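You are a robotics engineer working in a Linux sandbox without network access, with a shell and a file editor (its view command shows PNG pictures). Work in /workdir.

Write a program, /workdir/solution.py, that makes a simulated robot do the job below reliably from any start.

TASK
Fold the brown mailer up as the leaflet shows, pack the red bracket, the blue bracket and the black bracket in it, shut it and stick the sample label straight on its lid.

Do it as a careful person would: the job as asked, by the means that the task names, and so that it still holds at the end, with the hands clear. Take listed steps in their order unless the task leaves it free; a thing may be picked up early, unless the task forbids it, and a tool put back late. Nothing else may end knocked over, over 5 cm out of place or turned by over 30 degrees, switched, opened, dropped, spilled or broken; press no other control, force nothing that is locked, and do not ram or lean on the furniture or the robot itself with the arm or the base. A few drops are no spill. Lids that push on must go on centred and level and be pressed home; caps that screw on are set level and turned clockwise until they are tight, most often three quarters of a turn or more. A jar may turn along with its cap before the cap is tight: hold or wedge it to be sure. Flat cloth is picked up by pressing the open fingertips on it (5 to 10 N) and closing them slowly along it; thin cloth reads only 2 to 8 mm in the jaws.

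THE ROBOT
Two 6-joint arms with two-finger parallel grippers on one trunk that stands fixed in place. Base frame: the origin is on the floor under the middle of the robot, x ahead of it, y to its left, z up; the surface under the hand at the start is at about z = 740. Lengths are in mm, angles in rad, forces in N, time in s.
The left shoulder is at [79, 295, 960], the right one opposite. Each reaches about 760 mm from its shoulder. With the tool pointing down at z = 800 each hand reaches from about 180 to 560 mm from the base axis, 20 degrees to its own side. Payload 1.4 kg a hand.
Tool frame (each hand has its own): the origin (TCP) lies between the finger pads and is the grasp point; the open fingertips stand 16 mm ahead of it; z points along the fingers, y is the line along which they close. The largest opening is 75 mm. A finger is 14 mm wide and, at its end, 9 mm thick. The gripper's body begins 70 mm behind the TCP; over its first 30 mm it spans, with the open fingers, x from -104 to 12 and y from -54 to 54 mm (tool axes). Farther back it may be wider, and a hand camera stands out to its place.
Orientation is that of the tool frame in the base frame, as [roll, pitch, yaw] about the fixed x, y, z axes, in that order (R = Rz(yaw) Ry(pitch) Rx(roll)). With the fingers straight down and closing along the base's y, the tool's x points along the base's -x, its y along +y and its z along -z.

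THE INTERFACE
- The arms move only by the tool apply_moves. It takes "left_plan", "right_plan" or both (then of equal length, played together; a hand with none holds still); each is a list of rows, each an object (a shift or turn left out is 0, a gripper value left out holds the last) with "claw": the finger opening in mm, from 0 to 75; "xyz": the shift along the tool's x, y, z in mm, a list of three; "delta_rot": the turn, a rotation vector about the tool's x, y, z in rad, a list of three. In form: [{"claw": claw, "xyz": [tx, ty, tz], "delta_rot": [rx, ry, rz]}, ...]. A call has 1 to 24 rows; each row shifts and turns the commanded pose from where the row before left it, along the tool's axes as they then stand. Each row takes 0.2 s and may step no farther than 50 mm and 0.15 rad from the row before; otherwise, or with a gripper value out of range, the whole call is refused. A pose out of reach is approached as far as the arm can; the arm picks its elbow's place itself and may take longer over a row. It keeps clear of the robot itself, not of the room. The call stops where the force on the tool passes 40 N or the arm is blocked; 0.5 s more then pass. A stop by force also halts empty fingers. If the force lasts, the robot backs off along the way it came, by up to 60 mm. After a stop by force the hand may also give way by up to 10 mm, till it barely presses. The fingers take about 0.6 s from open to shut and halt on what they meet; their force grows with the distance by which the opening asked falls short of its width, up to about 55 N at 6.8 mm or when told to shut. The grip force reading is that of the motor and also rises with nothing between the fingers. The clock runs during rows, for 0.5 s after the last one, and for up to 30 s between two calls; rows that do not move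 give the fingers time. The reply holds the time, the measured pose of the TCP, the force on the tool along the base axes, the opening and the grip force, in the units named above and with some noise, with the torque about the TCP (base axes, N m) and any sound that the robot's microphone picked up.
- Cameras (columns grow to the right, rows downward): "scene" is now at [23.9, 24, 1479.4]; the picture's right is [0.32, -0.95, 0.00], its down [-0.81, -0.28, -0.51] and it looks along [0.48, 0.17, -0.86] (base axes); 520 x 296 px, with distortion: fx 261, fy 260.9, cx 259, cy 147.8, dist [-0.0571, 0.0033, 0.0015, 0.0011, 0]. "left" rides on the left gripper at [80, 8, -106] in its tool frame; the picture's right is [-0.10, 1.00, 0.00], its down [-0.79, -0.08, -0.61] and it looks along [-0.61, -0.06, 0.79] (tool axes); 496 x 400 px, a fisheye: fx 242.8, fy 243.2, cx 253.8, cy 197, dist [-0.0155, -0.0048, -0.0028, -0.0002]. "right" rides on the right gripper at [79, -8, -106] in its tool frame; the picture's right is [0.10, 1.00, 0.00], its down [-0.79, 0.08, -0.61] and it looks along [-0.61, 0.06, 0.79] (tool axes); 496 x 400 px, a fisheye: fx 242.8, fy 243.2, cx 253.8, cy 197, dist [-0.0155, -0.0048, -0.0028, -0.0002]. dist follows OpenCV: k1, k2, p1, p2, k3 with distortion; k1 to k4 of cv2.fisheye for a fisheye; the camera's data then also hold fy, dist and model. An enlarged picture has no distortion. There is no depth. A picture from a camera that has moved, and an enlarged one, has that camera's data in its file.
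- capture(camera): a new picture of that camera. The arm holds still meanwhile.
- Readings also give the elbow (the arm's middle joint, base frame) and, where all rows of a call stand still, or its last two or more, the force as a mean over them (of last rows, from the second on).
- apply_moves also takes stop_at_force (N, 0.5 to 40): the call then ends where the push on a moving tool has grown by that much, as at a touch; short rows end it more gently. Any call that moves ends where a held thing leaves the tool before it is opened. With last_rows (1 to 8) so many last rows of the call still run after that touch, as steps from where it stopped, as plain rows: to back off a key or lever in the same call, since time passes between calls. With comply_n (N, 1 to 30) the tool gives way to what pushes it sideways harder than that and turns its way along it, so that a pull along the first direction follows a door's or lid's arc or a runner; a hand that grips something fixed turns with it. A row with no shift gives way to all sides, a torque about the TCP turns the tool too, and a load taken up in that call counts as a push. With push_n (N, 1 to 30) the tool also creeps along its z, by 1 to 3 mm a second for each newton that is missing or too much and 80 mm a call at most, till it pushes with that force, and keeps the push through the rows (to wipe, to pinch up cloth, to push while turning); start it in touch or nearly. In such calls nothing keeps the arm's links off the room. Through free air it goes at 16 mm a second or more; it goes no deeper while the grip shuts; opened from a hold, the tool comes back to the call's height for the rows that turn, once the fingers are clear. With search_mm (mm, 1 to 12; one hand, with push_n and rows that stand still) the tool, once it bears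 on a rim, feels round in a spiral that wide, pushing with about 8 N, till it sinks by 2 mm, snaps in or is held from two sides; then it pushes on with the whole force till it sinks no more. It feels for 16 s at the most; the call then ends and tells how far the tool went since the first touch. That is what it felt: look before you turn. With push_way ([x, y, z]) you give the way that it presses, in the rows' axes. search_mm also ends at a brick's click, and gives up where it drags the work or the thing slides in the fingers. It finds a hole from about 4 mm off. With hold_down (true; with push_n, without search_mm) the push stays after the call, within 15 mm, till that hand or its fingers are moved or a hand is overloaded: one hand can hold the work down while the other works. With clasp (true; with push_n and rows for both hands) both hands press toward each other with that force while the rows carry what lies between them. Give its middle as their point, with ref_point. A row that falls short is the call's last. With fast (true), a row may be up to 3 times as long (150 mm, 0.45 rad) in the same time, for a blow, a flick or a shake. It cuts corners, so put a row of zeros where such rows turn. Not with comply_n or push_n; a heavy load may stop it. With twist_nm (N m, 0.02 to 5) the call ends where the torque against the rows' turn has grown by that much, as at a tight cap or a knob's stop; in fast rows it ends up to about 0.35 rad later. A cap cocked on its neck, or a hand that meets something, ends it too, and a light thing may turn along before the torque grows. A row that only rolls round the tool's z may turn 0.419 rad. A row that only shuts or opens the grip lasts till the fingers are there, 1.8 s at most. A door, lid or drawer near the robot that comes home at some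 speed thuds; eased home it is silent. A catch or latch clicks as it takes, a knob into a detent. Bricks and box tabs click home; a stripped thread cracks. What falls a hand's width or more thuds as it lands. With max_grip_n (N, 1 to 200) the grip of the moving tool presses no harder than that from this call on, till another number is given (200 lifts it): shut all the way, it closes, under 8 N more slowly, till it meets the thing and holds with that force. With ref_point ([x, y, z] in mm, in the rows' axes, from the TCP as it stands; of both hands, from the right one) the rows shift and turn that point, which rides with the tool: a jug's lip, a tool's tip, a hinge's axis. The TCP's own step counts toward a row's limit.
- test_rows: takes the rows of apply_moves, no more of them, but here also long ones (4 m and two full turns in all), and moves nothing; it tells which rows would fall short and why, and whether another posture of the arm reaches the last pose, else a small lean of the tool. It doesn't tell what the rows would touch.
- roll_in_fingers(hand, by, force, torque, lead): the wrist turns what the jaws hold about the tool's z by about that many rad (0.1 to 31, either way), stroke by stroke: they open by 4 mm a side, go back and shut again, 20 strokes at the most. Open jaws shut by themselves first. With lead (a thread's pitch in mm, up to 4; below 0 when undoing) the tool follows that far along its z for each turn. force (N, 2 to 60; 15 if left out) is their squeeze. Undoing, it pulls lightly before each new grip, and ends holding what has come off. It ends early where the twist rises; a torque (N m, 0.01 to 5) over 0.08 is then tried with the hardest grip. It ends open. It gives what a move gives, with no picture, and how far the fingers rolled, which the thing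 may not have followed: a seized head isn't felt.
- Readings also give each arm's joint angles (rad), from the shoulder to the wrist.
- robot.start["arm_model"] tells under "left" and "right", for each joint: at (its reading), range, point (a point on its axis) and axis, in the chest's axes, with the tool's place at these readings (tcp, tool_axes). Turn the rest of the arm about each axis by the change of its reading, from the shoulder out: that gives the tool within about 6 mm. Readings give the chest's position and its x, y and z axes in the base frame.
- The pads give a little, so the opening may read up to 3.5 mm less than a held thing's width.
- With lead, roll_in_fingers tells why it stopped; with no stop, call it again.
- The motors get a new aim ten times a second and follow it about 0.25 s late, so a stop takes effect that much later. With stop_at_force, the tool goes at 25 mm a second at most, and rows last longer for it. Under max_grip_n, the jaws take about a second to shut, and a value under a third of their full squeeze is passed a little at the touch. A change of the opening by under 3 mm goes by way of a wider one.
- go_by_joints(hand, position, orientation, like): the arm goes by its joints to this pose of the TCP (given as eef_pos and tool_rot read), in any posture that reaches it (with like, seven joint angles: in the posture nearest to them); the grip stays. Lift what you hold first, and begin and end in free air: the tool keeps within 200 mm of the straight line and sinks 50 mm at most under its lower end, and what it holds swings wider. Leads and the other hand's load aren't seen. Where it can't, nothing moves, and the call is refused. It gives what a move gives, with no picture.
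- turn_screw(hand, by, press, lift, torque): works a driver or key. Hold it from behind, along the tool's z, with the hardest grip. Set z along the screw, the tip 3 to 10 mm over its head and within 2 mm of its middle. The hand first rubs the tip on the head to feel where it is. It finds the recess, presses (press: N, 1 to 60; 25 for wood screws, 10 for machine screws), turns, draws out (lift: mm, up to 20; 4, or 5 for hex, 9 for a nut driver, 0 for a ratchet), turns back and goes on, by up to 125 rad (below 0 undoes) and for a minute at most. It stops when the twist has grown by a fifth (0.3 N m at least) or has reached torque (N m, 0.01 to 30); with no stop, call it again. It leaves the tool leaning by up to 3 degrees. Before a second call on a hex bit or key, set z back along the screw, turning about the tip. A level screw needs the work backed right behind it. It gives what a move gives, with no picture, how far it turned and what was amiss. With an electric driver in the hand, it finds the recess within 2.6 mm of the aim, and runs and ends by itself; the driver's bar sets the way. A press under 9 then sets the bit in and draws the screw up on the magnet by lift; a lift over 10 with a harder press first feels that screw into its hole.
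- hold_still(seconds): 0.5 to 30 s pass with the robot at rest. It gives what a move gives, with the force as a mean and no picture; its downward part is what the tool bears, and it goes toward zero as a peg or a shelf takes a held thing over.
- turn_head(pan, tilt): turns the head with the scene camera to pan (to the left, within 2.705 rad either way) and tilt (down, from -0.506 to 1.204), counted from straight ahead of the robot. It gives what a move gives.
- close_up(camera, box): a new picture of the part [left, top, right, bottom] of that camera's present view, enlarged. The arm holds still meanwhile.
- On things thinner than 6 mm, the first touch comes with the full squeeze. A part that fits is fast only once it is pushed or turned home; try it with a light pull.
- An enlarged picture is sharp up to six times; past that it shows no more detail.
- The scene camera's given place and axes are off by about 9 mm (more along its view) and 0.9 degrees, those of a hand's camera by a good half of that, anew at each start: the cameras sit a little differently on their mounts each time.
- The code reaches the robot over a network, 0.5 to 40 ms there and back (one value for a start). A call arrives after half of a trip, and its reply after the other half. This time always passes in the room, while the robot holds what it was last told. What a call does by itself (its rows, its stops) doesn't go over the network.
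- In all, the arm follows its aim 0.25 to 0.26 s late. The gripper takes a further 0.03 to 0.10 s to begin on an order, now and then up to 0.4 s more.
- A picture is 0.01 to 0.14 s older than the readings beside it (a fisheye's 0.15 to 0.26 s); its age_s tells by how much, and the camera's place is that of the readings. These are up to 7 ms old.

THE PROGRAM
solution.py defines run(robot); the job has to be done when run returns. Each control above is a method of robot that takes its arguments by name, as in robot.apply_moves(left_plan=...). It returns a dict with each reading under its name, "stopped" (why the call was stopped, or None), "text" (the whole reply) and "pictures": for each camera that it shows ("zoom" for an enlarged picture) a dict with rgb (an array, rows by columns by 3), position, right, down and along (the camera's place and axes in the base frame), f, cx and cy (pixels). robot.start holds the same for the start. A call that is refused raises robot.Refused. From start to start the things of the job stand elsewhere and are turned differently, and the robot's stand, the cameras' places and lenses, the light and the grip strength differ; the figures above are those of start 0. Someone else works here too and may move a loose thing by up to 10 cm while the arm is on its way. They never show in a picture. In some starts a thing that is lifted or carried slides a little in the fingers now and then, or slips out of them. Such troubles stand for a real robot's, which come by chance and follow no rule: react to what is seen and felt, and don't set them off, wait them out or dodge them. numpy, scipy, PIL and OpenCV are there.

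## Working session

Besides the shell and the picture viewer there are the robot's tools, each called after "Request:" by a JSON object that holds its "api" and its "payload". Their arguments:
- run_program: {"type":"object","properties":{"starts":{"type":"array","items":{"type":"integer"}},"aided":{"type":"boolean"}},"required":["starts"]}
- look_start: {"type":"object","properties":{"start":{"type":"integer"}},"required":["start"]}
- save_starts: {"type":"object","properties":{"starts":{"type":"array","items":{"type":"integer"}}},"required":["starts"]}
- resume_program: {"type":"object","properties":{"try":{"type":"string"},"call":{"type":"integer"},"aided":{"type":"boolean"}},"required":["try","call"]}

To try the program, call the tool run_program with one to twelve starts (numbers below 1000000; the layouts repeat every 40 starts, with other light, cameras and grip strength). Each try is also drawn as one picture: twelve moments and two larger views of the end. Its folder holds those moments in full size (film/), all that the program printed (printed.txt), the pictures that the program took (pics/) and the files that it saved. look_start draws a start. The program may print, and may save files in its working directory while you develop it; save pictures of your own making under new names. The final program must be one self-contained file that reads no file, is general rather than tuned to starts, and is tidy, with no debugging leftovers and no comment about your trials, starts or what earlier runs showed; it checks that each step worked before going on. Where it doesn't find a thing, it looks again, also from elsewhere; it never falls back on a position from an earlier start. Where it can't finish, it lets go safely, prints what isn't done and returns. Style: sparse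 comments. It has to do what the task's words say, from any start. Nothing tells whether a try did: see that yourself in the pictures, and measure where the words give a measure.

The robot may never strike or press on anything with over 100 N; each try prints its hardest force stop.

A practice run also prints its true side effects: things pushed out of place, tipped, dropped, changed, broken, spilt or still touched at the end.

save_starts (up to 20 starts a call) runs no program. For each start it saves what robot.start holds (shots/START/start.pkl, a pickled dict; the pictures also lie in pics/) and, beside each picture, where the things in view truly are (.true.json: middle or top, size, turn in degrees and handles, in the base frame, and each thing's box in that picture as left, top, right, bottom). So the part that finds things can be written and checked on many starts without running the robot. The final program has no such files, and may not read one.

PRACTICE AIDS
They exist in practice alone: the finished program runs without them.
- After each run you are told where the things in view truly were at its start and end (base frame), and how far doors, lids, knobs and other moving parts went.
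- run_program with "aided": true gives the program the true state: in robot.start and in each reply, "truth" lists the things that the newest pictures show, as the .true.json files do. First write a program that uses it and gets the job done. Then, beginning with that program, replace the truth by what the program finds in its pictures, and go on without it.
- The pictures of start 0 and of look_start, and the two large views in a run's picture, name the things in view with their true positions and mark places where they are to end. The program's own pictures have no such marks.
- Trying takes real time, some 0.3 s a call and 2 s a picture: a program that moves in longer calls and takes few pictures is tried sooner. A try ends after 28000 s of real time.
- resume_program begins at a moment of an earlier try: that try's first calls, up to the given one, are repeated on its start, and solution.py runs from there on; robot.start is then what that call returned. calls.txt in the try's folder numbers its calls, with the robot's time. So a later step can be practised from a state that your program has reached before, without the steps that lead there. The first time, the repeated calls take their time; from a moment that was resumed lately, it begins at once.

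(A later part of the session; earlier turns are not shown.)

```bash
cd /workdir && wc -l src/*.py exp/aid.py exp/dev.py exp/off.py && cat src/a_base.py src/b_rig.py
```

```text
   274 src/a_base.py
   140 src/b_rig.py
   108 src/c_box.py
   147 src/d_see.py
   119 src/e_cal.py
   346 src/f_plan.py
   441 src/g_ways.py
   125 src/h_find.py
    86 src/i_watch.py
   658 src/j_job.py
   106 exp/aid.py
    25 exp/dev.py
    48 exp/off.py
  2623 total
import re
from functools import cached_property
from itertools import product

import cv2
import numpy as np
from scipy.ndimage import map_coordinates
from scipy.optimize import least_squares
from scipy.spatial import ConvexHull
from scipy.spatial.transform import Rotation

TABLE = 740.0
HANDS = ("left", "right")
X, Y, Z = np.eye(3)
rad = np.radians


class Failed(Exception):
    pass


def other(hand):
    return HANDS[hand == "left"]


def vec(*a):
    return np.array(a, float)


def unit(v):
    v = np.asarray(v, float)
    return v / np.linalg.norm(v, axis=-1, keepdims=True)


def dot(a, b):
    return (a * b).sum(-1)


def rot(v):
    x, y, z = v
    a = (x * x + y * y + z * z) ** 0.5
    if a < 1e-12:
        return np.eye(3)
    k = np.array([[0, -z, y], [z, 0, -x], [-y, x, 0]]) / a
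    return np.eye(3) + np.sin(a) * k + (1 - np.cos(a)) * k @ k


def rotvec(r):
    return Rotation.from_matrix(r).as_rotvec()


def frame(r=np.eye(3), p=(0, 0, 0)):
    t = np.eye(4)
    t[:3, :3], t[:3, 3] = r, p
    return t


def inv(t):
    return frame(t[:3, :3].T, -t[:3, :3].T @ t[:3, 3])


def at(t, p):
    return np.asarray(p, float) @ t[:3, :3].T + t[:3, 3]


def nudge(x):
    return frame(rot(x[3:6]), x[:3])


def hinge(point, axis, angle):
    r = rot(np.asarray(axis, float) * angle)
    return frame(r, point - r @ point)


def flat(x, y, yaw, z=TABLE):
    return frame(rot(Z * yaw), (x, y, z))


def yaw_of(t):
    return np.arctan2(t[1, 0], t[0, 0])


def wrap(a, period=2 * np.pi):
    return (a + period / 2) % period - period / 2


def blend(a, b, s):
    turn = rot(s * rotvec(b[:3, :3] @ a[:3, :3].T))
    return frame(turn @ a[:3, :3], (1 - s) * a[:3, 3] + s * b[:3, 3])


def gap(a, b):
    return np.linalg.norm(a[:3, 3] - b[:3, 3]), np.linalg.norm(rotvec(a[:3, :3].T @ b[:3, :3]))


def shifted(poses, d):
    return frame(p=d) @ poses


def turns(v):
    """Rotation matrices for a stack of rotation vectors."""
    return Rotation.from_rotvec(v.reshape(-1, 3)).as_matrix().reshape(v.shape[:-1] + (3, 3))


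def stack(r, p):
    t = np.zeros(np.broadcast_shapes(r.shape[:-2], np.shape(p)[:-1]) + (4, 4))
    t[..., :3, :3], t[..., :3, 3], t[..., 3, 3] = r, p, 1
    return t


def backed(poses, distance):
    return poses @ frame(p=(0, 0, -distance))


def read_pose(reply, hand):
    r = Rotation.from_euler("xyz", reply[hand + "_tool_rot"]).as_matrix()
    return frame(r, reply[hand + "_eef_pos"])


# ---------------------------------------------------------------- arms

WRIST = vec(-44, 0, -166.3)
JOINTS = [0, 1, 3, 4, 5, 6]
MASSES = vec(0, 1.4, 1.0, 0.45, 0.4, 0.7)
GIVE = vec(0, 0.00075, 0.0003, 0.0055, 0.007, 0)  # unread bending, rad per N m
SOFT = 1 / vec(80, 80, 80, 10.5, 10, 10)  # the motors' yield, rad per N m
DRAG = vec(2.5, 7, 4, 4, 6, 4.5) / 1000  # how far friction makes each joint trail, rad
CROOK = np.arctan2(60, 245)
TIP = vec(1, 0, 16)


class Arm:
    """Kinematics. `error` holds the joints' offsets from their readings, then the shoulder's misplacement."""

    def __init__(self, hand, start):
        model = start["arm_model"][hand]
        chest = np.array(start["chest position"], float)
        self.hand = hand
        self.side = 1 if hand == "left" else -1
        self.points = np.array(model["point"])[JOINTS] + chest
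        self.axes = unit(np.array(model["axis"])[JOINTS])
        self.zero = np.array(model["at"])[JOINTS]
        self.limits = np.array(model["range"])[JOINTS]
        axes = Rotation.from_matrix(np.array(model["tool_axes"]).T).as_matrix()
        self.tool = frame(axes, model["tcp"] + chest)
        self.error = np.zeros(11)
        self.command = read_pose(start, hand)
        self.synced = True
        self.claw, self.contact = 75.0, TIP
        self.bias = np.zeros(6)
        self.note(start)
        self.forget()

    def forget(self):
        """Takes where the arm is for where it should be."""
        self.aim, self.want, self.trend, self.push = self.pose, self.q, np.zeros(6), np.zeros(3)

    def note(self, reply):
        self.q = np.array(reply[self.hand + "_joint angles"])[JOINTS]
        self.read = read_pose(reply, self.hand)
        self.force = np.array(reply[self.hand + "_wrist_force"])
        self.width, self.squeeze = reply[self.hand + "_width"], reply[self.hand + "_grip_force"]

    def links(self, q):
        t, out = np.eye(4), []
        for p, a, d in zip(self.points, self.axes, q - self.zero):
            t = t @ hinge(p, a, d)
            out.append(t)
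        return out

    def fk(self, q):
        return self.links(q)[-1] @ self.tool

    def sweep(self, q):
        """True tool poses, without sag, for a stack of joint readings."""
        t = self.shoulder(self.error)
        for p, a, d in zip(self.points, self.axes, (q + self.error[:6] - self.zero).T):
            r = turns(d[:, None] * a)
            t = t @ stack(r, p - r @ p)
        return t @ self.tool

    def ik(self, goal):
        """Joint angles for one pose or a stack of them; nan beyond reach."""
        x, y, z, p = np.moveaxis(goal[..., :3, :], -1, 0)
        wrist = p + WRIST[0] * x + WRIST[2] * z - self.points[0] * (1, 1, 0) - self.points[1] * Z
        bearing = np.arctan2(wrist[..., 1], wrist[..., 0])
        out = np.stack([np.cos(bearing), np.sin(bearing), 0 * bearing], -1)
        pitch = np.arctan2(dot(z, out), z[..., 2]) % (2 * np.pi)
        r, h = dot(wrist, out) - 20 - 74 * np.sin(pitch), wrist[..., 2] - 74 * np.cos(pitch)
        upper, fore = 264.0, np.hypot(60, 245)
        with np.errstate(invalid="ignore"):
            elbow = np.arccos((r * r + h * h - upper ** 2 - fore ** 2) / (2 * upper * fore))
        shoulder = np.arctan2(r, h) - np.arctan2(fore * np.sin(elbow), upper + fore * np.cos(elbow))
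        across = np.cos(pitch)[..., None] * out - np.sin(pitch)[..., None] * Z
        return np.stack([-self.side * bearing, shoulder, elbow + CROOK, pitch - shoulder - elbow - CROOK,
                         np.arccos(np.clip(-self.side * dot(z, np.cross(Z, out)), -1, 1)),
                         self.side * np.arctan2(dot(y, across), dot(x, across))], -1)

    def margin(self, q):
        return np.nan_to_num(np.minimum(q - self.limits[:, 0], self.limits[:, 1] - q).min(-1), nan=-1)

    def sag(self, q):
        links = self.links(q)
        p = np.array([at(l, p) for l, p in zip(links, self.points)])
        axes = np.array([l[:3, :3] @ a for l, a in zip(links, self.axes)])
        centres = np.array([p[0], (p[1] + p[2]) / 2, (p[2] + p[3]) / 2, p[4], p[5],
                            at(links[-1] @ self.tool, (-40, 0, -90))])
        moments = np.cumsum((MASSES[:, None] * centres)[::-1], 0)[::-1] - np.cumsum(MASSES[::-1])[::-1, None] * p
        return GIVE * 9.81e-3 * (moments[:, 0] * axes[:, 1] - moments[:, 1] * axes[:, 0])

    def shoulder(self, error):
        return frame(p=error[6:9]) @ hinge(self.points[0], (error[9], error[10], 0), 1)

    def truly(self, q, error=None, sag=None):
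        error = self.error if error is None else error
        return self.shoulder(error) @ self.fk(q + error[:6] + (self.sag(q) if sag is None else sag))

    def solve(self, goal):
        """Joint readings that put the tool truly at goal."""
        q = self.ik(inv(self.shoulder(self.error)) @ goal)
        return q - self.error[:6] - (self.sag(q) if q.ndim == 1 else 0)

    def torques(self, q, force):
        links = self.links(q)
        tip = at(links[-1] @ self.tool, self.contact)
        return np.array([l[:3, :3] @ a @ np.cross(tip - at(l, p), force)
                         for l, a, p in zip(links, self.axes, self.points)]) / 1000

    def order(self, goal, push):
        """The next pose to command so that the tool is at goal while its tips press with push (N)."""
        q = self.solve(goal)
        if self.margin(q) < 0:
            raise Failed("a pose is out of the %s arm's reach" % self.hand)
        self.trend = np.clip(self.trend + (q - self.want) / 0.004, -1, 1)
        self.aim, self.want, self.push = goal, q, push
        q = q + DRAG * self.trend - self.bias + (SOFT * self.torques(q, push) if push.any() else 0)
        return self.fk(np.clip(q, *self.limits.T))

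    @property
    def pose(self):
        return self.truly(self.q)


# ---------------------------------------------------------------- cameras

def camera_pose(pic):
    axes = np.column_stack([pic["right"], pic["down"], pic["along"]])
    return frame(Rotation.from_matrix(axes).as_matrix(), pic["position"])


def pixels(pic, q):
    x, y, z = q[..., 0], q[..., 1], q[..., 2]
    if pic.get("model") == "fisheye":
        r = np.hypot(x, y) + 1e-9
        th = np.arctan2(r, z)
        s = th * np.polyval(np.r_[pic["dist"][::-1], 1], th * th) / r
        u, v = x * s, y * s
    else:
        u, v = x / np.maximum(z, 1), y / np.maximum(z, 1)
        if pic.get("model") == "radial":
            k1, k2, p1, p2, k3 = pic["dist"]
            r2 = np.minimum(u * u + v * v, 3)
            s = 1 + r2 * (k1 + r2 * (k2 + r2 * k3))
            u, v = (u * s + 2 * p1 * u * v + p2 * (r2 + 2 * u * u),
                    v * s + p1 * (r2 + 2 * v * v) + 2 * p2 * u * v)
    return np.stack([pic["cx"] + pic["f"] * u, pic["cy"] + pic.get("fy", pic["f"]) * v], -1)


def project(pic, cam, points):
    return pixels(pic, at(inv(cam), points))


def sample(image, uv):
    return map_coordinates(image, [uv[..., 1], uv[..., 0]], order=1, cval=np.nan)


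# ---------------------------------------------------------------- the robot

DOWN = np.diag([-1.0, 1.0, -1.0])


class Eye:
    """What a camera's true mount (error[:6]) and lens (error[6:9]) have beyond the given ones."""

    def __init__(self, pic):
        self.pic = {k: v for k, v in pic.items() if k != "rgb"}
        self.tone = bench_tone(pic)
        self.nominal = np.eye(4)
        self.error = np.zeros(9)
        self.tips = [None, None]

    def corrected(self, pic, error=None):
        scale, du, dv = (self.error if error is None else error)[6:9]
        zoom = pic["f"] / self.pic["f"]
        return dict(pic, f=pic["f"] * (1 + scale), fy=pic.get("fy", pic["f"]) * (1 + scale),
                    cx=pic["cx"] + du * zoom, cy=pic["cy"] + dv * zoom)


class Rig:
    """Moves both hands along true poses and keeps track of what they were told."""

    def __init__(self, robot):
        self.robot = robot
        self.arms = {h: Arm(h, robot.start) for h in HANDS}
        self.last, self.clicks = robot.start, 0
        self.eyes = {name: Eye(pic) for name, pic in robot.start["pictures"].items()}
        for hand, arm in self.arms.items():
            self.eyes[hand].nominal = inv(arm.fk(arm.q)) @ camera_pose(robot.start["pictures"][hand])

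    def __getitem__(self, hand):
        return self.arms[hand]

    def call(self, name, **args):
        reply = getattr(self.robot, name)(**args)
        if "left_eef_pos" in reply:
            self.last = reply
            for arm in self.arms.values():
                arm.note(reply)
        self.clicks += sum(line.count("click") for line in reply["text"].splitlines() if line.startswith("heard"))
        return reply

    def wait(self, seconds):
        self.call("hold_still", seconds=seconds)

    def send(self, rows):
        """One call of rows, each a dict hand -> (commanded pose, opening)."""
        plans = {}
        for hand in rows[0]:
            arm = self[hand]
            plans[hand + "_plan"] = plan = []
            for pose, arm.claw in (row[hand] for row in rows):
                step = inv(arm.command) @ pose
                shift, turn = step[:3, 3].round(1), rotvec(step[:3, :3]).round(3)
                plan.append({"xyz": shift.tolist(), "delta_rot": turn.tolist(), "claw": float(np.clip(arm.claw, 0, 75))})
                arm.command = arm.command @ frame(rot(turn), shift)
        reply = self.call("apply_moves", **plans)
        for hand, arm in self.arms.items():
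            if hand + " hand out of reach" in reply["text"]:
                arm.synced = False
            if reply["stopped"]:
                arm.command = arm.read
        return reply

    def play(self, rows):
        """Plays rows, and takes them up again where card has merely slid out of the fingers."""
        holds = {hand: (arm.command, arm.claw) for hand, arm in self.arms.items()}
        slips = 0
        while rows:
            batch, here = [], {hand: self[hand].command for hand in rows[0]}
            for row in rows:
                count = int(max(max(np.divide(gap(here[h], row[h][0]), (49, 0.147))) for h in row)) + 1
                batch += [{h: (blend(here[h], row[h][0], (k + 1) / count), row[h][1]) for h in row} for k in range(count)]
                here = {h: row[h][0] for h in row}
            reply, rows = self.send(batch[:24]), batch[24:]
            why = reply["stopped"] or ("" if all(self[hand].synced for hand in here) else "a hand fell short")
            if "left the tool" in why and slips < 4:
                done = int(re.search(r"in row (\d+)", reply["text"])[1])
                rows, slips = [dict(holds, **row) for row in batch[done - 1:]], slips + 1
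            elif why:
                for hand in self.arms if reply["stopped"] else here:
                    self[hand].forget()
                raise Failed(why)

    def move(self, step=25.0, turn=0.12, rest=0, **ways):
        """ways: hand -> leg or legs; a leg is a true pose, or (pose, opening), or (pose, opening, push)."""
        ways = {h: w if isinstance(w, list) else [w] for h, w in ways.items()}
        rows, here = [], {h: (self[h].aim, self[h].claw, self[h].push) for h in ways}
        for k in range(max(map(len, ways.values()))):
            goals = {}
            for hand, way in ways.items():
                leg = way[min(k, len(way) - 1)]
                leg = leg if isinstance(leg, tuple) else (leg,)
                goals[hand] = leg + (None, here[hand][1], np.zeros(3))[len(leg):]
            count = int(np.ceil(max(max(*np.divide(gap(here[h][0], goals[h][0]), (step, turn)), 1,
                                        np.linalg.norm(goals[h][2] - here[h][2]) / 4) for h in ways)))
            for s in np.arange(1, count + 1) / count:
                rows.append({})
                for hand in ways:
                    (a, ca, fa), (b, cb, fb) = here[hand], goals[hand]
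                    rows[-1][hand] = self[hand].order(blend(a, b, s), fa + s * (fb - fa)), ca + s * (cb - ca)
            here = goals
        self.play(rows + rows[-1:] * rest)

    def go(self, hand, legs, step=6.0, turn=0.07, rest=1):
        self.move(step, turn, rest, **{hand: legs})

    def settle(self, hand):
        """After a move through free air: allows for where the arm has come to rest."""
        arm = self[hand]
        arm.bias = np.clip(arm.bias + 0.8 * (arm.q - arm.want), -0.025, 0.025)

    def jump(self, hand, pose):
        arm = self[hand]
        q = arm.solve(pose)
        order = arm.fk(q)
        self.call("go_by_joints", hand=hand, position=order[:3, 3].tolist(),
                  orientation=Rotation.from_matrix(order[:3, :3]).as_euler("xyz").tolist(),
                  like=np.insert(q, 2, 0).tolist())
        arm.command, arm.synced, arm.bias = order, True, np.zeros(6)
        arm.forget()

    def grip(self, hand, claw, rest=1):
        self.play([{hand: (self[hand].command, claw)}] * (1 + rest))

    def look(self, camera, box=None):
        if box is None:
            pic = self.call("capture", camera=camera)["pictures"][camera]
        else:
            pic = self.call("close_up", camera=camera, box=[int(b) for b in box])["pictures"]["zoom"]
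        eye = self.eyes[camera]
        base = camera_pose(pic) if camera == "scene" else self[camera].pose @ eye.nominal
        view = View(eye.corrected(pic), base @ nudge(eye.error), eye.tone)
        view.raw, view.camera = pic, camera
        return view
```

```bash
cd /workdir && cat src/j_job.py
```

```text
# ---------------------------------------------------------------- what each stretch of work needs
# Each gives, for either hand in the lead, the mailer's shapes and the motions that want room.

EARS = {side: [side + " front ear", side + " back ear"] for side in SIDES}
SLOTS = (-42, 0, 42)


def locked(box, side):
    return box.bent({side + " outer": 90, side + " top": 80, side + " inner": 100, **dict.fromkeys(EARS[side], 90)})


def wall_pin(box, hand):
    return pinning(box, hand, list(product((65, 110, 150), (-10, 20))), 50, [{"front": 90}, {"front": 147}])


def side_pin(box, hand):
    return pinning(box, hand, list(product((30, 45, 58, 70), (-20, -5, 10))), 36, [dict.fromkeys(EARS[other(hand)], 86)])


def front_work(box):
    box = box.bent({"front": max(box.angles["front"], 52)})
    return {h: ([box], [wall_pin(box, other(h)), sweeping(box, h)]) for h in HANDS}


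def back_work(box):
    box = box.bent({"front": 84})
    return {h: ([box, pitched(box, 90, 15), pitched(box, 148, 0)], [levering(box, h), heeling(box, h)]) for h in HANDS}


def side_work(box, sides):
    work = {}
    for side in sides:
        ears = [name for name in EARS[side] if box.angles[name] < 65]
        tucked = box.bent(dict.fromkeys(ears, 86))
        work[side] = [box], [rolling(tucked, side), lifting(tucked, side), curling(tucked, side), side_pin(box, other(side)),
                             *[tucking(box.bent(dict.fromkeys(ears[:k], 86)), side, ear) for k, ear in enumerate(ears)]]
    return work


def packing_work(box):
    ways = [moving("right", "", slots(box, x)[0], slots(box, x), box.raised(), twists=[0]) for x in SLOTS[::2]]
    return {"right": ([box], ways)}


def flap_work(box):
    work = {}
    for holder in HANDS:
        first, second = other(holder) + " wing", holder + " wing"
        pinched = box.bent({first: 172})
        tucked = pinched.bent({"tuck": 53})
        work[holder] = [box], [holding(box, holder), bending(box, other(holder), first),
                               folding(box.bent({first: 35}), other(holder)), bending(pinched, holder, "tuck"),
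                               bending(tucked, holder, second), folding(tucked.bent({second: 35}), holder)]
    return work


def shutting_work(box):
    if box.angles["tuck"] < 30:
        box = box.bent({"lid": 22, "tuck": 53, "left wing": 103, "right wing": 103})
    return {h: ([box], [shutting(box, h), backing(box, other(h))]) for h in HANDS}


def closed(box):
    return box.bent({"back": 84, "lid": 97, "tuck": 88, "left wing": 90, "right wing": 90})


# ---------------------------------------------------------------- the job

class Cramped(Failed):
    pass


class Job(Watch):
    def __init__(self, robot):
        super().__init__(robot)
        self.packed, self.locked, self.shunned, self.labelled = [], [], [], False

    # ------------------------------------------------------------ moving about

    def travel(self, hand, pose, claw, but=(), high=False):
        rig, arm = self.rig, self.rig[hand]
        if not arm.synced:
            rig.jump(hand, arm.pose)
        poses, room = route(arm, self.bench, pose, claw, self.box.cloud(), posture(rig[other(hand)]), but, high)
        if room < -16:
            raise Cramped("the %s hand has no free way" % hand)
        rig.go(hand, list(zip(poses, [arm.claw] * min(2, len(poses) - 1) + [claw] * len(poses))), 45, 0.14)
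        rig.settle(hand)

    def park(self, *hands):
        for hand in hands:
            arm = self.rig[hand]
            if gap(arm.aim, home_pose(arm))[0] > 5:
                self.travel(hand, home_pose(arm), arm.claw)

    def choose(self, choices, mate=None, near=None):
        for ways in choices:
            ways.choose(self.rig, self.bench, posture(self.rig[other(ways.hand)]) if mate is None else mate, near)
        return max(choices, key=lambda ways: ways.score)

    def postures(self, *choices):
        """The postures that an arm will pass through in these motions."""
        return np.concatenate([balls(self.rig[ways.hand], np.array([leg[0] for leg in ways.choose(self.rig, self.bench).legs]))
                               for ways in choices])

    def approach(self, make, mate=None, look=None):
        """Goes to the start of the best of the ways that make() offers, and plans anew on what it sees from there."""
        ways = self.choose(make(), mate)
        for _ in range(4):
            if ways.room < -7:
                raise Cramped("the %s hand has no room" % ways.hand)
            hand, (start, claw, _) = ways.hand, ways.legs[0]
            self.travel(hand, start, claw, ways.but)
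            (look or self.observe)(hand)
            ways = self.choose(make(), mate, start)
            if ways.hand != hand:
                self.park(hand)
            elif ways.room >= -7 and max(np.divide(gap(start, ways.legs[0][0]), (22, 0.3))) < 1:
                self.rig.go(hand, ways.legs[0], 12, 0.1, 0)
                return ways
        raise Failed("the work won't lie still")

    def enter(self, hand, leg):
        self.rig.go(hand, leg, 8)
        self.rig.settle(hand)

    def take(self, hand, leg, what):
        self.enter(hand, leg)
        self.rig.go(hand, leg)
        self.rig.grip(hand, 0)
        if self.rig[hand].width < 1:
            raise Failed("the fingers missed the " + what)

    def drop(self, hand, claw, distance):
        self.rig.grip(hand, claw)
        self.rig.go(hand, backed(self.rig[hand].aim, distance), 12, rest=0)

    def pin(self, make, mate, force):
        ways = self.approach(lambda: [make()], mate)
        pose, claw, _ = ways.legs[1]
        self.enter(ways.hand, backed(pose, 12))
        self.rig.go(ways.hand, [pose, (pose, claw, -Z * force)], 4)

    def unpin(self, hand):
        arm = self.rig[hand]
        self.rig.go(hand, [arm.aim, backed(arm.aim, 40)], 15, rest=0)

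    def withdraw(self):
        """Lets go of everything and takes both hands away."""
        for hand, arm in self.rig.arms.items():
            arm.contact = TIP
            if gap(arm.aim, home_pose(arm))[0] > 5:
                try:
                    if not arm.synced:
                        self.rig.jump(hand, arm.pose)
                    self.rig.go(hand, arm.pose, 15, rest=0)
                    self.rig.grip(hand, max(arm.claw, 24))
                    self.rig.go(hand, backed(arm.aim, 35), 12, rest=0)
                except (Failed, self.rig.robot.Refused):
                    pass
        for hand, arm in self.rig.arms.items():
            try:
                self.park(hand)
            except (Failed, self.rig.robot.Refused):
                self.rig.jump(hand, home_pose(arm))

    # ------------------------------------------------------------ getting ready

    def survey(self, hand, count=9):
        """Sights of the flat blank from a hand's camera in many postures. Also notes where it sees its fingertips."""
        rig, eye, sights, lights = self.rig, self.rig.eyes[hand], [], []
        for pose in survey_poses(rig[hand], eye, self.bench, self.box.pose, count):
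            try:
                self.travel(hand, pose, 75)
            except Failed:
                continue
            rig.wait(0.6)
            view = rig.look(hand)
            sight = sight_blank(view, self.box.pose)
            if sight:
                sights.append(dict(sight, pic=view.raw, camera=hand, q=rig[hand].q.copy()))
            lights.append(view.light)
        self.park(hand)
        if lights:
            light = np.percentile(lights, 70, axis=0).astype(np.float32)
            eye.tips = [find_tip(eye.pic, light, project(eye.pic, eye.nominal, tip)) for tip in TIPS]
        return sights

    def get_ready(self):
        """Finds everything, and learns how the arms and cameras truly sit by looking at the flat blank."""
        rig = self.rig
        rig.call("turn_head", pan=0.1, tilt=1.035)
        for hand in HANDS:
            rig.jump(hand, home_pose(rig[hand]))
        view = rig.look("scene")
        rig.eyes["scene"].pic = {k: v for k, v in view.raw.items() if k != "rgb"}
        self.bench, placings, hands = find_bench(view), [], list(HANDS)
        self.spot_label()
        for _ in range(5):
            self.box = Box(find_blank(rig.look("scene"))[0])
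            before = sight_from_head(rig, self.box.pose)
            sights = self.survey(hands[0])
            after = sight_from_head(rig, self.box.pose)
            if before and after and len(sights) > 4 and gap(before[0]["cam"], after[0]["cam"])[0] < 12:
                if placings and distances(self.box.pose, placings[-1][0]) < 12:
                    placings[-1][1].extend(sights)
                else:
                    placings.append((self.box.pose, before + sights))
                hands.pop(0)
            if not hands:
                break
        else:
            raise Failed("the flat mailer isn't to be seen well")
        self.box = Box(adjust(rig, placings)[0][-1])
        self.bench = find_bench(rig.look("scene"))
        self.spot_label()
        for colour in BRACKETS:
            self.spot(colour)

    # ------------------------------------------------------------ making room

    def rate(self, bench, works, places, floor):
        room = np.full(len(places), 99.0)
        for work in works:
            k = np.flatnonzero(room > floor)
            if len(k):
                rooms = [rate_places(self.rig, bench, places[k], *needs, floor) for needs in work.values()]
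                room[k] = np.minimum(room[k], np.max(rooms, 0))
        for pose in self.shunned:
            room = room - 12 * np.exp(-(distances(places, pose) / 40) ** 2)
        return room

    def search(self, bench, works, floor):
        """The room at the best place that the mailer can be slid to for these stretches of work, and the place."""
        best = (self.rate(bench, works, self.box.pose[None], floor)[0], self.box.pose)
        top, cost = min(best[0], 13), 2 + distances(PLACES, self.box.pose) / 200
        for chunk in np.array_split(np.argsort(cost), 10):
            if top >= 11 - cost[chunk[0]] / 2:
                break
            room = self.rate(bench, works, PLACES[chunk], max(floor, top))
            worth = np.minimum(room, 13) - cost[chunk] / 2
            for k in np.argsort(-worth)[:4]:
                if room[k] > floor and worth[k] > top:
                    lack = min(slide(bench, self.box, PLACES[chunk[k]])[1], 0)
                    if worth[k] + lack > top:
                        top, best = worth[k] + lack, (room[k] + lack, PLACES[chunk[k]])
        return best

    def find_place(self, works, wishes=()):
        """Where to do the work; if it can be, a place that also suits the work to come. Clears brackets off it."""
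        room, place = self.search(self.bench, [*wishes, *works], 4) if wishes else (0, None)
        if room < 7:
            room, place = self.search(self.bench, works, -8)
        if room < 6 and self.brackets:
            bare = self.bench.without(*self.brackets)
            more, there = self.search(bare, works, room + 3)
            if more > room + 3:
                place, path = there, slide(bare, self.box, there)[0] @ inv(self.box.pose)
                for colour in list(self.brackets):
                    bench = self.bench.without(*set(self.brackets) - {colour})
                    if (self.rate(bench, works, place[None], -8)[0] < min(more, 9) - 1
                            or (footing(bench, self.box, path) < np.minimum(footing(bare, self.box, path), 8)).any()):
                        self.shelve(colour)
        return place

    def make_room(self, make, wishes=()):
        """Slides the mailer to where the work has room, if it has none here. Tells which hand is to lead."""
        work = make(self.box)
        place = self.find_place([work], wishes)
        for _ in range(6):
            if distances(place, self.box.pose) < 9:
                break
            self.haul(place)
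        work = make(self.box)
        return max(work, key=lambda lead: self.rate(self.bench, [{lead: work[lead]}], self.box.pose[None], -12)[0])

    def hauling(self, place):
        """Grips on the front wall; the farther they can take the mailer on its way, the better."""
        box, path, choices = self.box, slide(self.bench, self.box, place)[0], []
        for hand in HANDS:
            ways = carrying(box, hand) if box.angles["front"] > 72 else scooping(box, hand)
            ways.paths = (path @ inv(box.pose))[:, None] @ ways.steps[-1][0]
            free = [leeway(self.rig[hand], self.bench, np.r_[poses, backed(poses, 45)], 26).reshape(2, -1).min(0)
                    for poses in ways.paths]
            ways.places, ways.progress = path, np.cumprod(np.array(free) > 2, 0).sum(0)
            ways.cost = ways.cost + 60 * (1 - ways.progress / len(path)) + 8 * (ways.progress < len(path))
            choices.append(ways)
        return choices

    def haul(self, place):
        rig, ways = self.rig, self.approach(lambda: self.hauling(place))
        hand, legs, count = ways.hand, ways.legs, max(ways.progress[ways.way], 1)
        scooped = len(legs) > 2
        if scooped:
            self.enter(hand, legs[1])
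            rig.go(hand, legs[2:4], 4)
            rig.go(hand, legs[4], 4, rest=2)
            if rig[hand].width < 1:
                raise Failed("the fingers missed the front wall")
            rig.go(hand, legs[5:], 4, 0.08)
        else:
            self.take(hand, legs[1], "front wall")
        rig.go(hand, list(ways.paths[:count, ways.way]), 12, 0.08)
        shift = ways.places[count - 1] @ inv(self.box.pose)
        self.box = self.box.moved(ways.places[count - 1])
        if scooped:
            rig.wait(4)
            poses = shift @ np.array([leg[0] for leg in legs[5:3:-1]])
            free = leeway(rig[hand], self.bench, np.r_[poses, backed(poses, 45)], 30).reshape(2, -1).min(0)
            rig.go(hand, [rig[hand].aim, *poses[np.cumprod(free > 2) > 0]], 5, 0.08, 0)
            self.expect({"front": max(52, self.box.angles["front"])})
        self.drop(hand, legs[0][1], 45)
        self.park(hand)
        self.observe()

    # ------------------------------------------------------------ the front and back walls

    def pry_front(self):
        rig, ways = self.rig, self.approach(lambda: [prying(self.box, hand) for hand in HANDS])
        hand, k, rest = ways.hand, ways.way, self.box.angles["front"]
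        arm, press, span = rig[hand], -18 * Z, 12 + WALL * np.cos(rad(rest))
        claw = min(75, span + 8)
        first = ways.pose(-2, claw)[k]
        self.enter(hand, (shifted(first, Z * (10 + WALL * np.sin(rad(rest)))), claw))
        rig.go(hand, [first, (first, claw, press)], 4)
        claw = span - 5
        rig.grip(hand, claw)
        arm.contact = ways.heel[k]
        for angle in range(6, int(ways.roll[k]) + 1, 4):
            if arm.squeeze < 7.5:
                claw -= 3.3
                if claw < 42:
                    break
                rig.grip(hand, claw)
< truncated 21 characters >nd, (ways.pose(angle, arm.width + 4)[k], claw, press))
        rig.wait(6)
        rig.go(hand, (arm.aim, claw, press / 2), rest=0)
        rig.go(hand, (ways.pose(angle, 75)[k], 75, press / 2), 3)
        arm.contact = TIP
        rig.go(hand, [arm.aim, shifted(arm.aim, Z * 20), shifted(ways.pose(angle / 2, 75)[k], Z * 60)], 12, 0.1, 0)
        self.expect({"front": max(rest, 0.7 * angle + rest / 2)})

    def lift_front(self):
        if self.box.angles["front"] > 17 and self.choose([scooping(self.box, hand) for hand in HANDS]).room > 2:
            self.haul(self.find_place([front_work(self.box)], [back_work(self.box)]))
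        else:
            self.pry_front()

    def set_front(self):
        rig, hand = self.rig, self.make_room(front_work)
        self.pin(lambda: wall_pin(self.box, other(hand)), self.postures(sweeping(self.box, hand)), 14)
        legs = self.approach(lambda: [sweeping(self.box, hand)]).legs
        self.enter(hand, legs[1])
        rig.go(hand, legs[2:])
        rig.go(hand, (legs[-1][0], 0, 17 * unit(unit(legs[-1][2]) - Z)))
        rig.wait(8)
        rig.go(hand, [leg[0] for leg in legs[:2:-1] + legs[1::-1]], 8, 0.1, 0)
        self.expect({"front": 85})
        self.unpin(other(hand))

    def set_back(self):
        rig, hand = self.rig, self.make_room(back_work)
        holder = other(hand)
        if self.box.angles["back"] < 30:
            legs = self.approach(lambda: [heeling(self.box, hand)], self.postures(levering(self.box, hand))[:2]).legs
            self.take(holder, legs[1], "front wall")
            rig.go(holder, legs[2], 10, 0.06)
            box, self.box = self.box, heeled(self.box, hand)
            try:
                legs = self.approach(lambda: [levering(box, hand)], look=lambda _: None).legs
                self.take(hand, legs[1], "back ear")
                self.drop(holder, 30, 55)
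                self.park(holder)
            finally:
                self.box = box
        else:
            legs = self.approach(lambda: [levering(self.box, hand)]).legs
            self.take(hand, legs[1], "back ear")
        peak = 1 + np.argmin([leg[2][2] for leg in legs])
        self.expect({"back": 85, hand + " back ear": -5})
        rig.go(hand, legs[2:peak], 8, 0.06, 2)
        rig.wait(8)
        rig.go(hand, legs[peak:-1], 8, 0.06)
        self.drop(hand, 24, 50)

    # ------------------------------------------------------------ the sides

    def tuck_ear(self, side, name):
        legs = self.approach(lambda: [tucking(self.box, side, name)]).legs
        self.enter(side, legs[1])
        self.rig.go(side, legs[2:])
        self.rig.wait(6)
        self.rig.go(side, [leg[0] for leg in legs[-2:-5:-1]] + [backed(legs[-4][0], 60)], 8, 0.1, 0)
        self.expect({name: 82})
        self.observe(side)

    def curl(self, side):
        legs = self.approach(lambda: [curling(self.box, side)]).legs
        self.rig.go(side, legs[1:-3], 5)
        self.rig.wait(5)
        self.rig.go(side, legs[-3:], 10, rest=0)
        self.expect({side + " outer": 3, side + " top": 45, side + " inner": 14})
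        self.observe(side)

    def lift(self, side):
        legs = self.approach(lambda: [lifting(self.box, side)]).legs
        self.take(side, legs[1], "inner wall")
        self.rig.go(side, legs[2:-2], 5)
        self.rig.wait(6)
        self.rig.go(side, legs[-2], 8, rest=0)
        self.drop(side, 40, 45)
        self.expect({side + " outer": 40, side + " top": 26, side + " inner": 6})
        self.observe(side)

    def roll(self, side):
        rig, legs = self.rig, self.approach(lambda: [rolling(self.box, side)]).legs
        clicks = rig.clicks
        self.enter(side, legs[1])
        for leg in legs[2:len(ROLL)]:
            rig.go(side, leg, 5)
        for _ in range(12):
            if rig.clicks > clicks:
                break
            for leg in legs[len(ROLL):-len(LEAVE)]:
                rig.go(side, leg, 5)
        rig.go(side, legs[-len(LEAVE):], 8, rest=0)
        if rig.clicks > clicks:
            self.locked.append(side)
            self.box = locked(self.box, side)
        else:
            self.expect({side + " outer": 55, side + " top": 45, side + " inner": 65}, 30)

    def close_side(self):
        sides = [side for side in SIDES if side not in self.locked]
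        side = self.make_room(lambda box: side_work(box, sides),
                              [side_work(self.box, [side]) for side in sides] if len(sides) > 1 else ())
        self.pin(lambda: side_pin(self.box, other(side)), self.postures(rolling(self.box, side)), 17)
        for name in EARS[side] * 2:
            if self.box.angles[name] < 65:
                self.tuck_ear(side, name)
        if min(self.box.angles[name] for name in EARS[side]) < 55:
            raise Failed("an ear doesn't stay in")
        for _ in range(2):
            if sum(self.box.angles[name] for name in flap(side)) < 40:
                self.curl(side)
        if self.box.angles[side + " outer"] < 22:
            self.lift(side)
        self.roll(side)
        self.unpin(other(side))

    # ------------------------------------------------------------ the brackets

    def carry(self, colour, ends, hands=HANDS):
        """Moves a bracket to one of the poses that ends() gives."""
        def make():
            return [moving(hand, colour, self.brackets[colour], ends(), self.box.raised(), **manner)
                    for hand in hands for manner in MANNERS]

        rig, ways = self.rig, self.approach(make, look=lambda hand: self.spot(colour, hand, "scene"))
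        hand, legs = ways.hand, ways.legs
        self.take(hand, legs[1], colour + " bracket")
        rig.go(hand, legs[2][0], 12)
        self.travel(hand, legs[3][0], 0, ways.but)
        if rig[hand].width < 1:
            raise Failed("the %s bracket has slipped out of the fingers" % colour)
        rig.go(hand, legs[4][0], 8)
        held = rig[hand].width > 1
        rig.grip(hand, max(26, rig[hand].width + 12))
        rig.go(hand, legs[5][0], 12, rest=0)
        if not held:
            raise Failed("the %s bracket has slipped out of the fingers" % colour)
        return hand, ways.ends[ways.way]

    def shelve(self, colour):
        """Sets a bracket aside to the right, within easy reach."""
        spots = np.array([flat(x, y, rad(yaw)) for x in range(260, 521, 20) for y in range(-420, -59, 20) for yaw in (-90, -50)])
        corners = spread(spots, cuboid((-12, 12), (-33, 33), [30]))
        free = np.min([self.bench.distance(corners, but=[colour]), corners[..., 0].min(1) - self.bench.front + 20,
                       np.linalg.norm(spots[:, None, :3, 3] - self.box.cloud()[::5], axis=-1).min(1) - 40], 0)
        worth = np.minimum(free, 45) - spots[:, 1, 3] / 8 - np.abs(spots[:, 0, 3] - 380) / 12 - 99 * (free < 22)
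        spots = spots[np.argsort(-worth)[:6]]
        hand, pose = self.carry(colour, lambda: np.r_[spots, spots @ flat(0, 0, np.pi, 0)])
        self.place_bracket(colour, pose)
        self.park(hand)

    def pack(self):
        if not self.packed:
            self.make_room(packing_work, [flap_work(self.box)])
        colour = min(self.brackets, key=lambda c: self.brackets[c][0, 3])
        x = SLOTS[len(self.packed)]
        try:
            self.carry(colour, lambda: slots(self.box, x))
        except Cramped:
            self.withdraw()
            return self.shelve(colour)
        self.packed.append(colour)
        self.place_bracket(colour, None)

    # ------------------------------------------------------------ the lid

    def bend(self, hand, name):
        legs = self.approach(lambda: [bending(self.box, hand, name)]).legs
        self.take(hand, legs[1], name)
        self.rig.go(hand, legs[2:6 if name == "tuck" else 5], 5, 0.08, 3)
        if name == "tuck":
            self.rig.wait(4)
        self.rig.go(hand, legs[6 if name == "tuck" else 5:-2], 5, 0.08, 0)
        self.drop(hand, 30, 50)
        self.expect({name: 53 if name == "tuck" else 35})
        self.observe(hand)

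    def fold_wing(self, hand):
        """Ends with the wing pinched against the lid."""
        rig, name, holder = self.rig, hand + " wing", other(hand)
        if self.box.angles[name] < 20:
            self.bend(hand, name)
        legs = self.approach(lambda: [folding(self.box, hand)]).legs
        hold = rig[holder].aim
        self.enter(hand, legs[1])
        rig.move(5, 0.1, 1, **{hand: legs[2:-1], holder: [(hold, 0, -leg[2]) for leg in legs[2:-1]]})
        rig.move(3, 0.1, 2, **{hand: legs[-1], holder: hold})
        rig.wait(6)
        self.expect({name: 170 if rig[hand].width < 12 else 100}, 8)

    def let_go(self, hand):
        arm = self.rig[hand]
        self.rig.go(hand, (shifted(arm.aim, self.box.frame("lid")[:3, 2] * 22), 62), 5, rest=0)
        self.rig.go(hand, backed(arm.aim, 70), 10, rest=0)
        self.expect({hand + " wing": 103})

    def fold_flaps(self):
        rig, holder = self.rig, self.make_room(flap_work, [shutting_work(self.box), self.label_work()])
        worker = other(holder)
        legs = self.approach(lambda: [holding(self.box, holder)], self.postures(folding(self.box, worker))).legs
        self.take(holder, legs[1], "lid")
        self.fold_wing(worker)
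        self.drop(holder, 30, 70)
        if self.box.angles["tuck"] < 40:
            self.bend(holder, "tuck")
        self.fold_wing(holder)
        self.let_go(worker)
        self.park(worker)
        legs = self.choose([tipping(self.box, holder, rig[holder].aim[None])]).legs
        poses = np.array([leg[0] for leg in legs[:4]])
        count = int(np.cumprod(leeway(rig[holder], self.bench, poses, 6) > 0).sum())
        if count > 2:
            rig.go(holder, legs[1:count], 5, rest=2)
            rig.wait(4)
            rig.go(holder, legs[count][0] if count == 4 else legs[1][0], 5, rest=0)
            self.expect({"lid": 25 if count == 4 else 15})
        self.let_go(holder)

    def shut(self):
        rig, hand = self.rig, self.make_room(lambda box: shutting_work(box), [self.label_work()])
        stop = other(hand)
        legs = self.approach(lambda: [backing(self.box, stop)], self.postures(shutting(self.box, hand))).legs
        pose, ahead = legs[1][0], -self.box.pose[:3, 1]
        self.enter(stop, shifted(pose, Z * 4 - ahead * 4))
        pose = shifted(pose, ahead * 9)
        rig.go(stop, [shifted(pose, Z * 3), pose, (pose, 0, -12 * Z)], 4)
        self.box = self.box.moved(shifted(self.box.pose, ahead * 5))
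        legs = self.approach(lambda: [shutting(self.box, hand)]).legs
        for leg in legs[1:7]:
            rig.go(hand, leg, 5)
        for leg in legs[7:10]:
            rig.go(hand, leg, 3, rest=2)
        rig.go(hand, [legs[9][0], *legs[10:14]], 5, rest=2)
        rig.wait(5)
        rig.go(hand, legs[14:], 8, rest=0)
        self.box = closed(self.box)
        self.expect({"lid": 97}, 40)
        rig.go(stop, [pose, shifted(pose, Z * 5 - ahead * 15), backed(shifted(pose, Z * 5 - ahead * 15), 40)], 8, rest=0)

    # ------------------------------------------------------------ the label

    def label_work(self):
        box, bench, work = closed(self.box), self.bench.without(*self.brackets), {}
        for hand in HANDS:
            ways = labelling(box.moved(flat(0, 2000, 0)), hand, self.label)
            if ways.rooms(self.rig[hand], bench, None, ways.steps[:4]).max() > 2:
                good = ways.rooms(self.rig[hand], bench, None, ways.steps[:4]) > 2
                ways = labelling(box, hand, self.label)
                ways.steps = [(poses[good], *more) for poses, *more in ways.steps[4:]]
                work[hand] = [box], [ways, dabbing(other(hand), label_place(box), [(0, 24), (0, -24)])]
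        return work or shutting_work(self.box)

    def stick(self):
        rig = self.rig
        ways = self.approach(lambda: [labelling(self.box, hand, self.label) for hand in HANDS],
                             look=lambda hand: self.spot_label(hand, "scene"))
        hand, legs, place = ways.hand, ways.legs, ways.places[ways.way]
        helper = other(hand)
        self.enter(hand, legs[1])
        rig.go(hand, legs[1])
        rig.grip(hand, 0, 2)
        rig.go(hand, legs[2:4], 5)
        self.travel(hand, legs[4][0], 0, ways.but, True)
        rig.go(hand, legs[5], 5, rest=2)
        fingers = at(rig[hand].pose, hand_points(14))
        dab = self.approach(lambda: [dabbing(helper, place, [(0, 24)], fingers)], look=lambda _: None).legs
        rig.go(helper, [dab[1], (dab[1][0], 0, -6 * Z)], 5, rest=2)
        rig.go(hand, legs[6], 3, rest=2)
        rig.go(hand, legs[7:9], 4, rest=2)
        rig.go(hand, legs[9], 12, rest=0)
        self.park(hand)
        rig.go(helper, [dab[1][0], dab[0]], rest=0)
        spots = [(0, 6), (0, -12), (0, -30), (-20, -30), (20, -30), (20, 28), (-20, 28)]
        legs = self.approach(lambda: [dabbing(helper, place, spots)], look=lambda _: None).legs
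        for above, (pose, _, _) in zip(legs[::2], legs[1::2]):
            rig.go(helper, [above, pose, (pose, 0, -5 * Z)], 8, rest=2)
            rig.go(helper, [pose, above], 8, rest=0)
        self.labelled = True

    # ------------------------------------------------------------ the whole

    def pending(self):
        """The next thing to do, in words, and the step that does it."""
        angles = self.box.angles
        if not self.locked and max(angles[name] for names in EARS.values() for name in names) < 40:
            if angles["front"] < 42:
                return "raise the front wall", self.lift_front
            if angles["front"] < 79:
                return "set the front wall upright", self.set_front
            if angles["back"] < 79:
                return "set the back wall upright", self.set_back
        if len(self.locked) < 2:
            return "close the sides", self.close_side
        if self.brackets:
            return "pack the brackets", self.pack
        if angles["lid"] < 90:
            if min(angles["left wing"], angles["right wing"]) < 84 or angles["tuck"] < 35:
                return "fold the wings and the tuck", self.fold_flaps
            return "shut the lid", self.shut
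        if not self.labelled:
            return "stick the label on", self.stick
        return None, None

    def work(self):
        tries = {}
        while True:
            what, step = self.pending()
            tries[what] = tries.get(what, 0) + 1
            if what is None:
                return
            if tries[what] > 8:
                raise Failed("couldn't " + what)
            try:
                step()
                self.park(*HANDS)
            except (Failed, self.rig.robot.Refused) as trouble:
                print("While trying to %s: %s" % (what, trouble))
                if isinstance(trouble, Cramped):
                    self.shunned.append(self.box.pose)
                self.doubt = dict.fromkeys(self.box.angles, 25)
                self.withdraw()
            self.observe()
```

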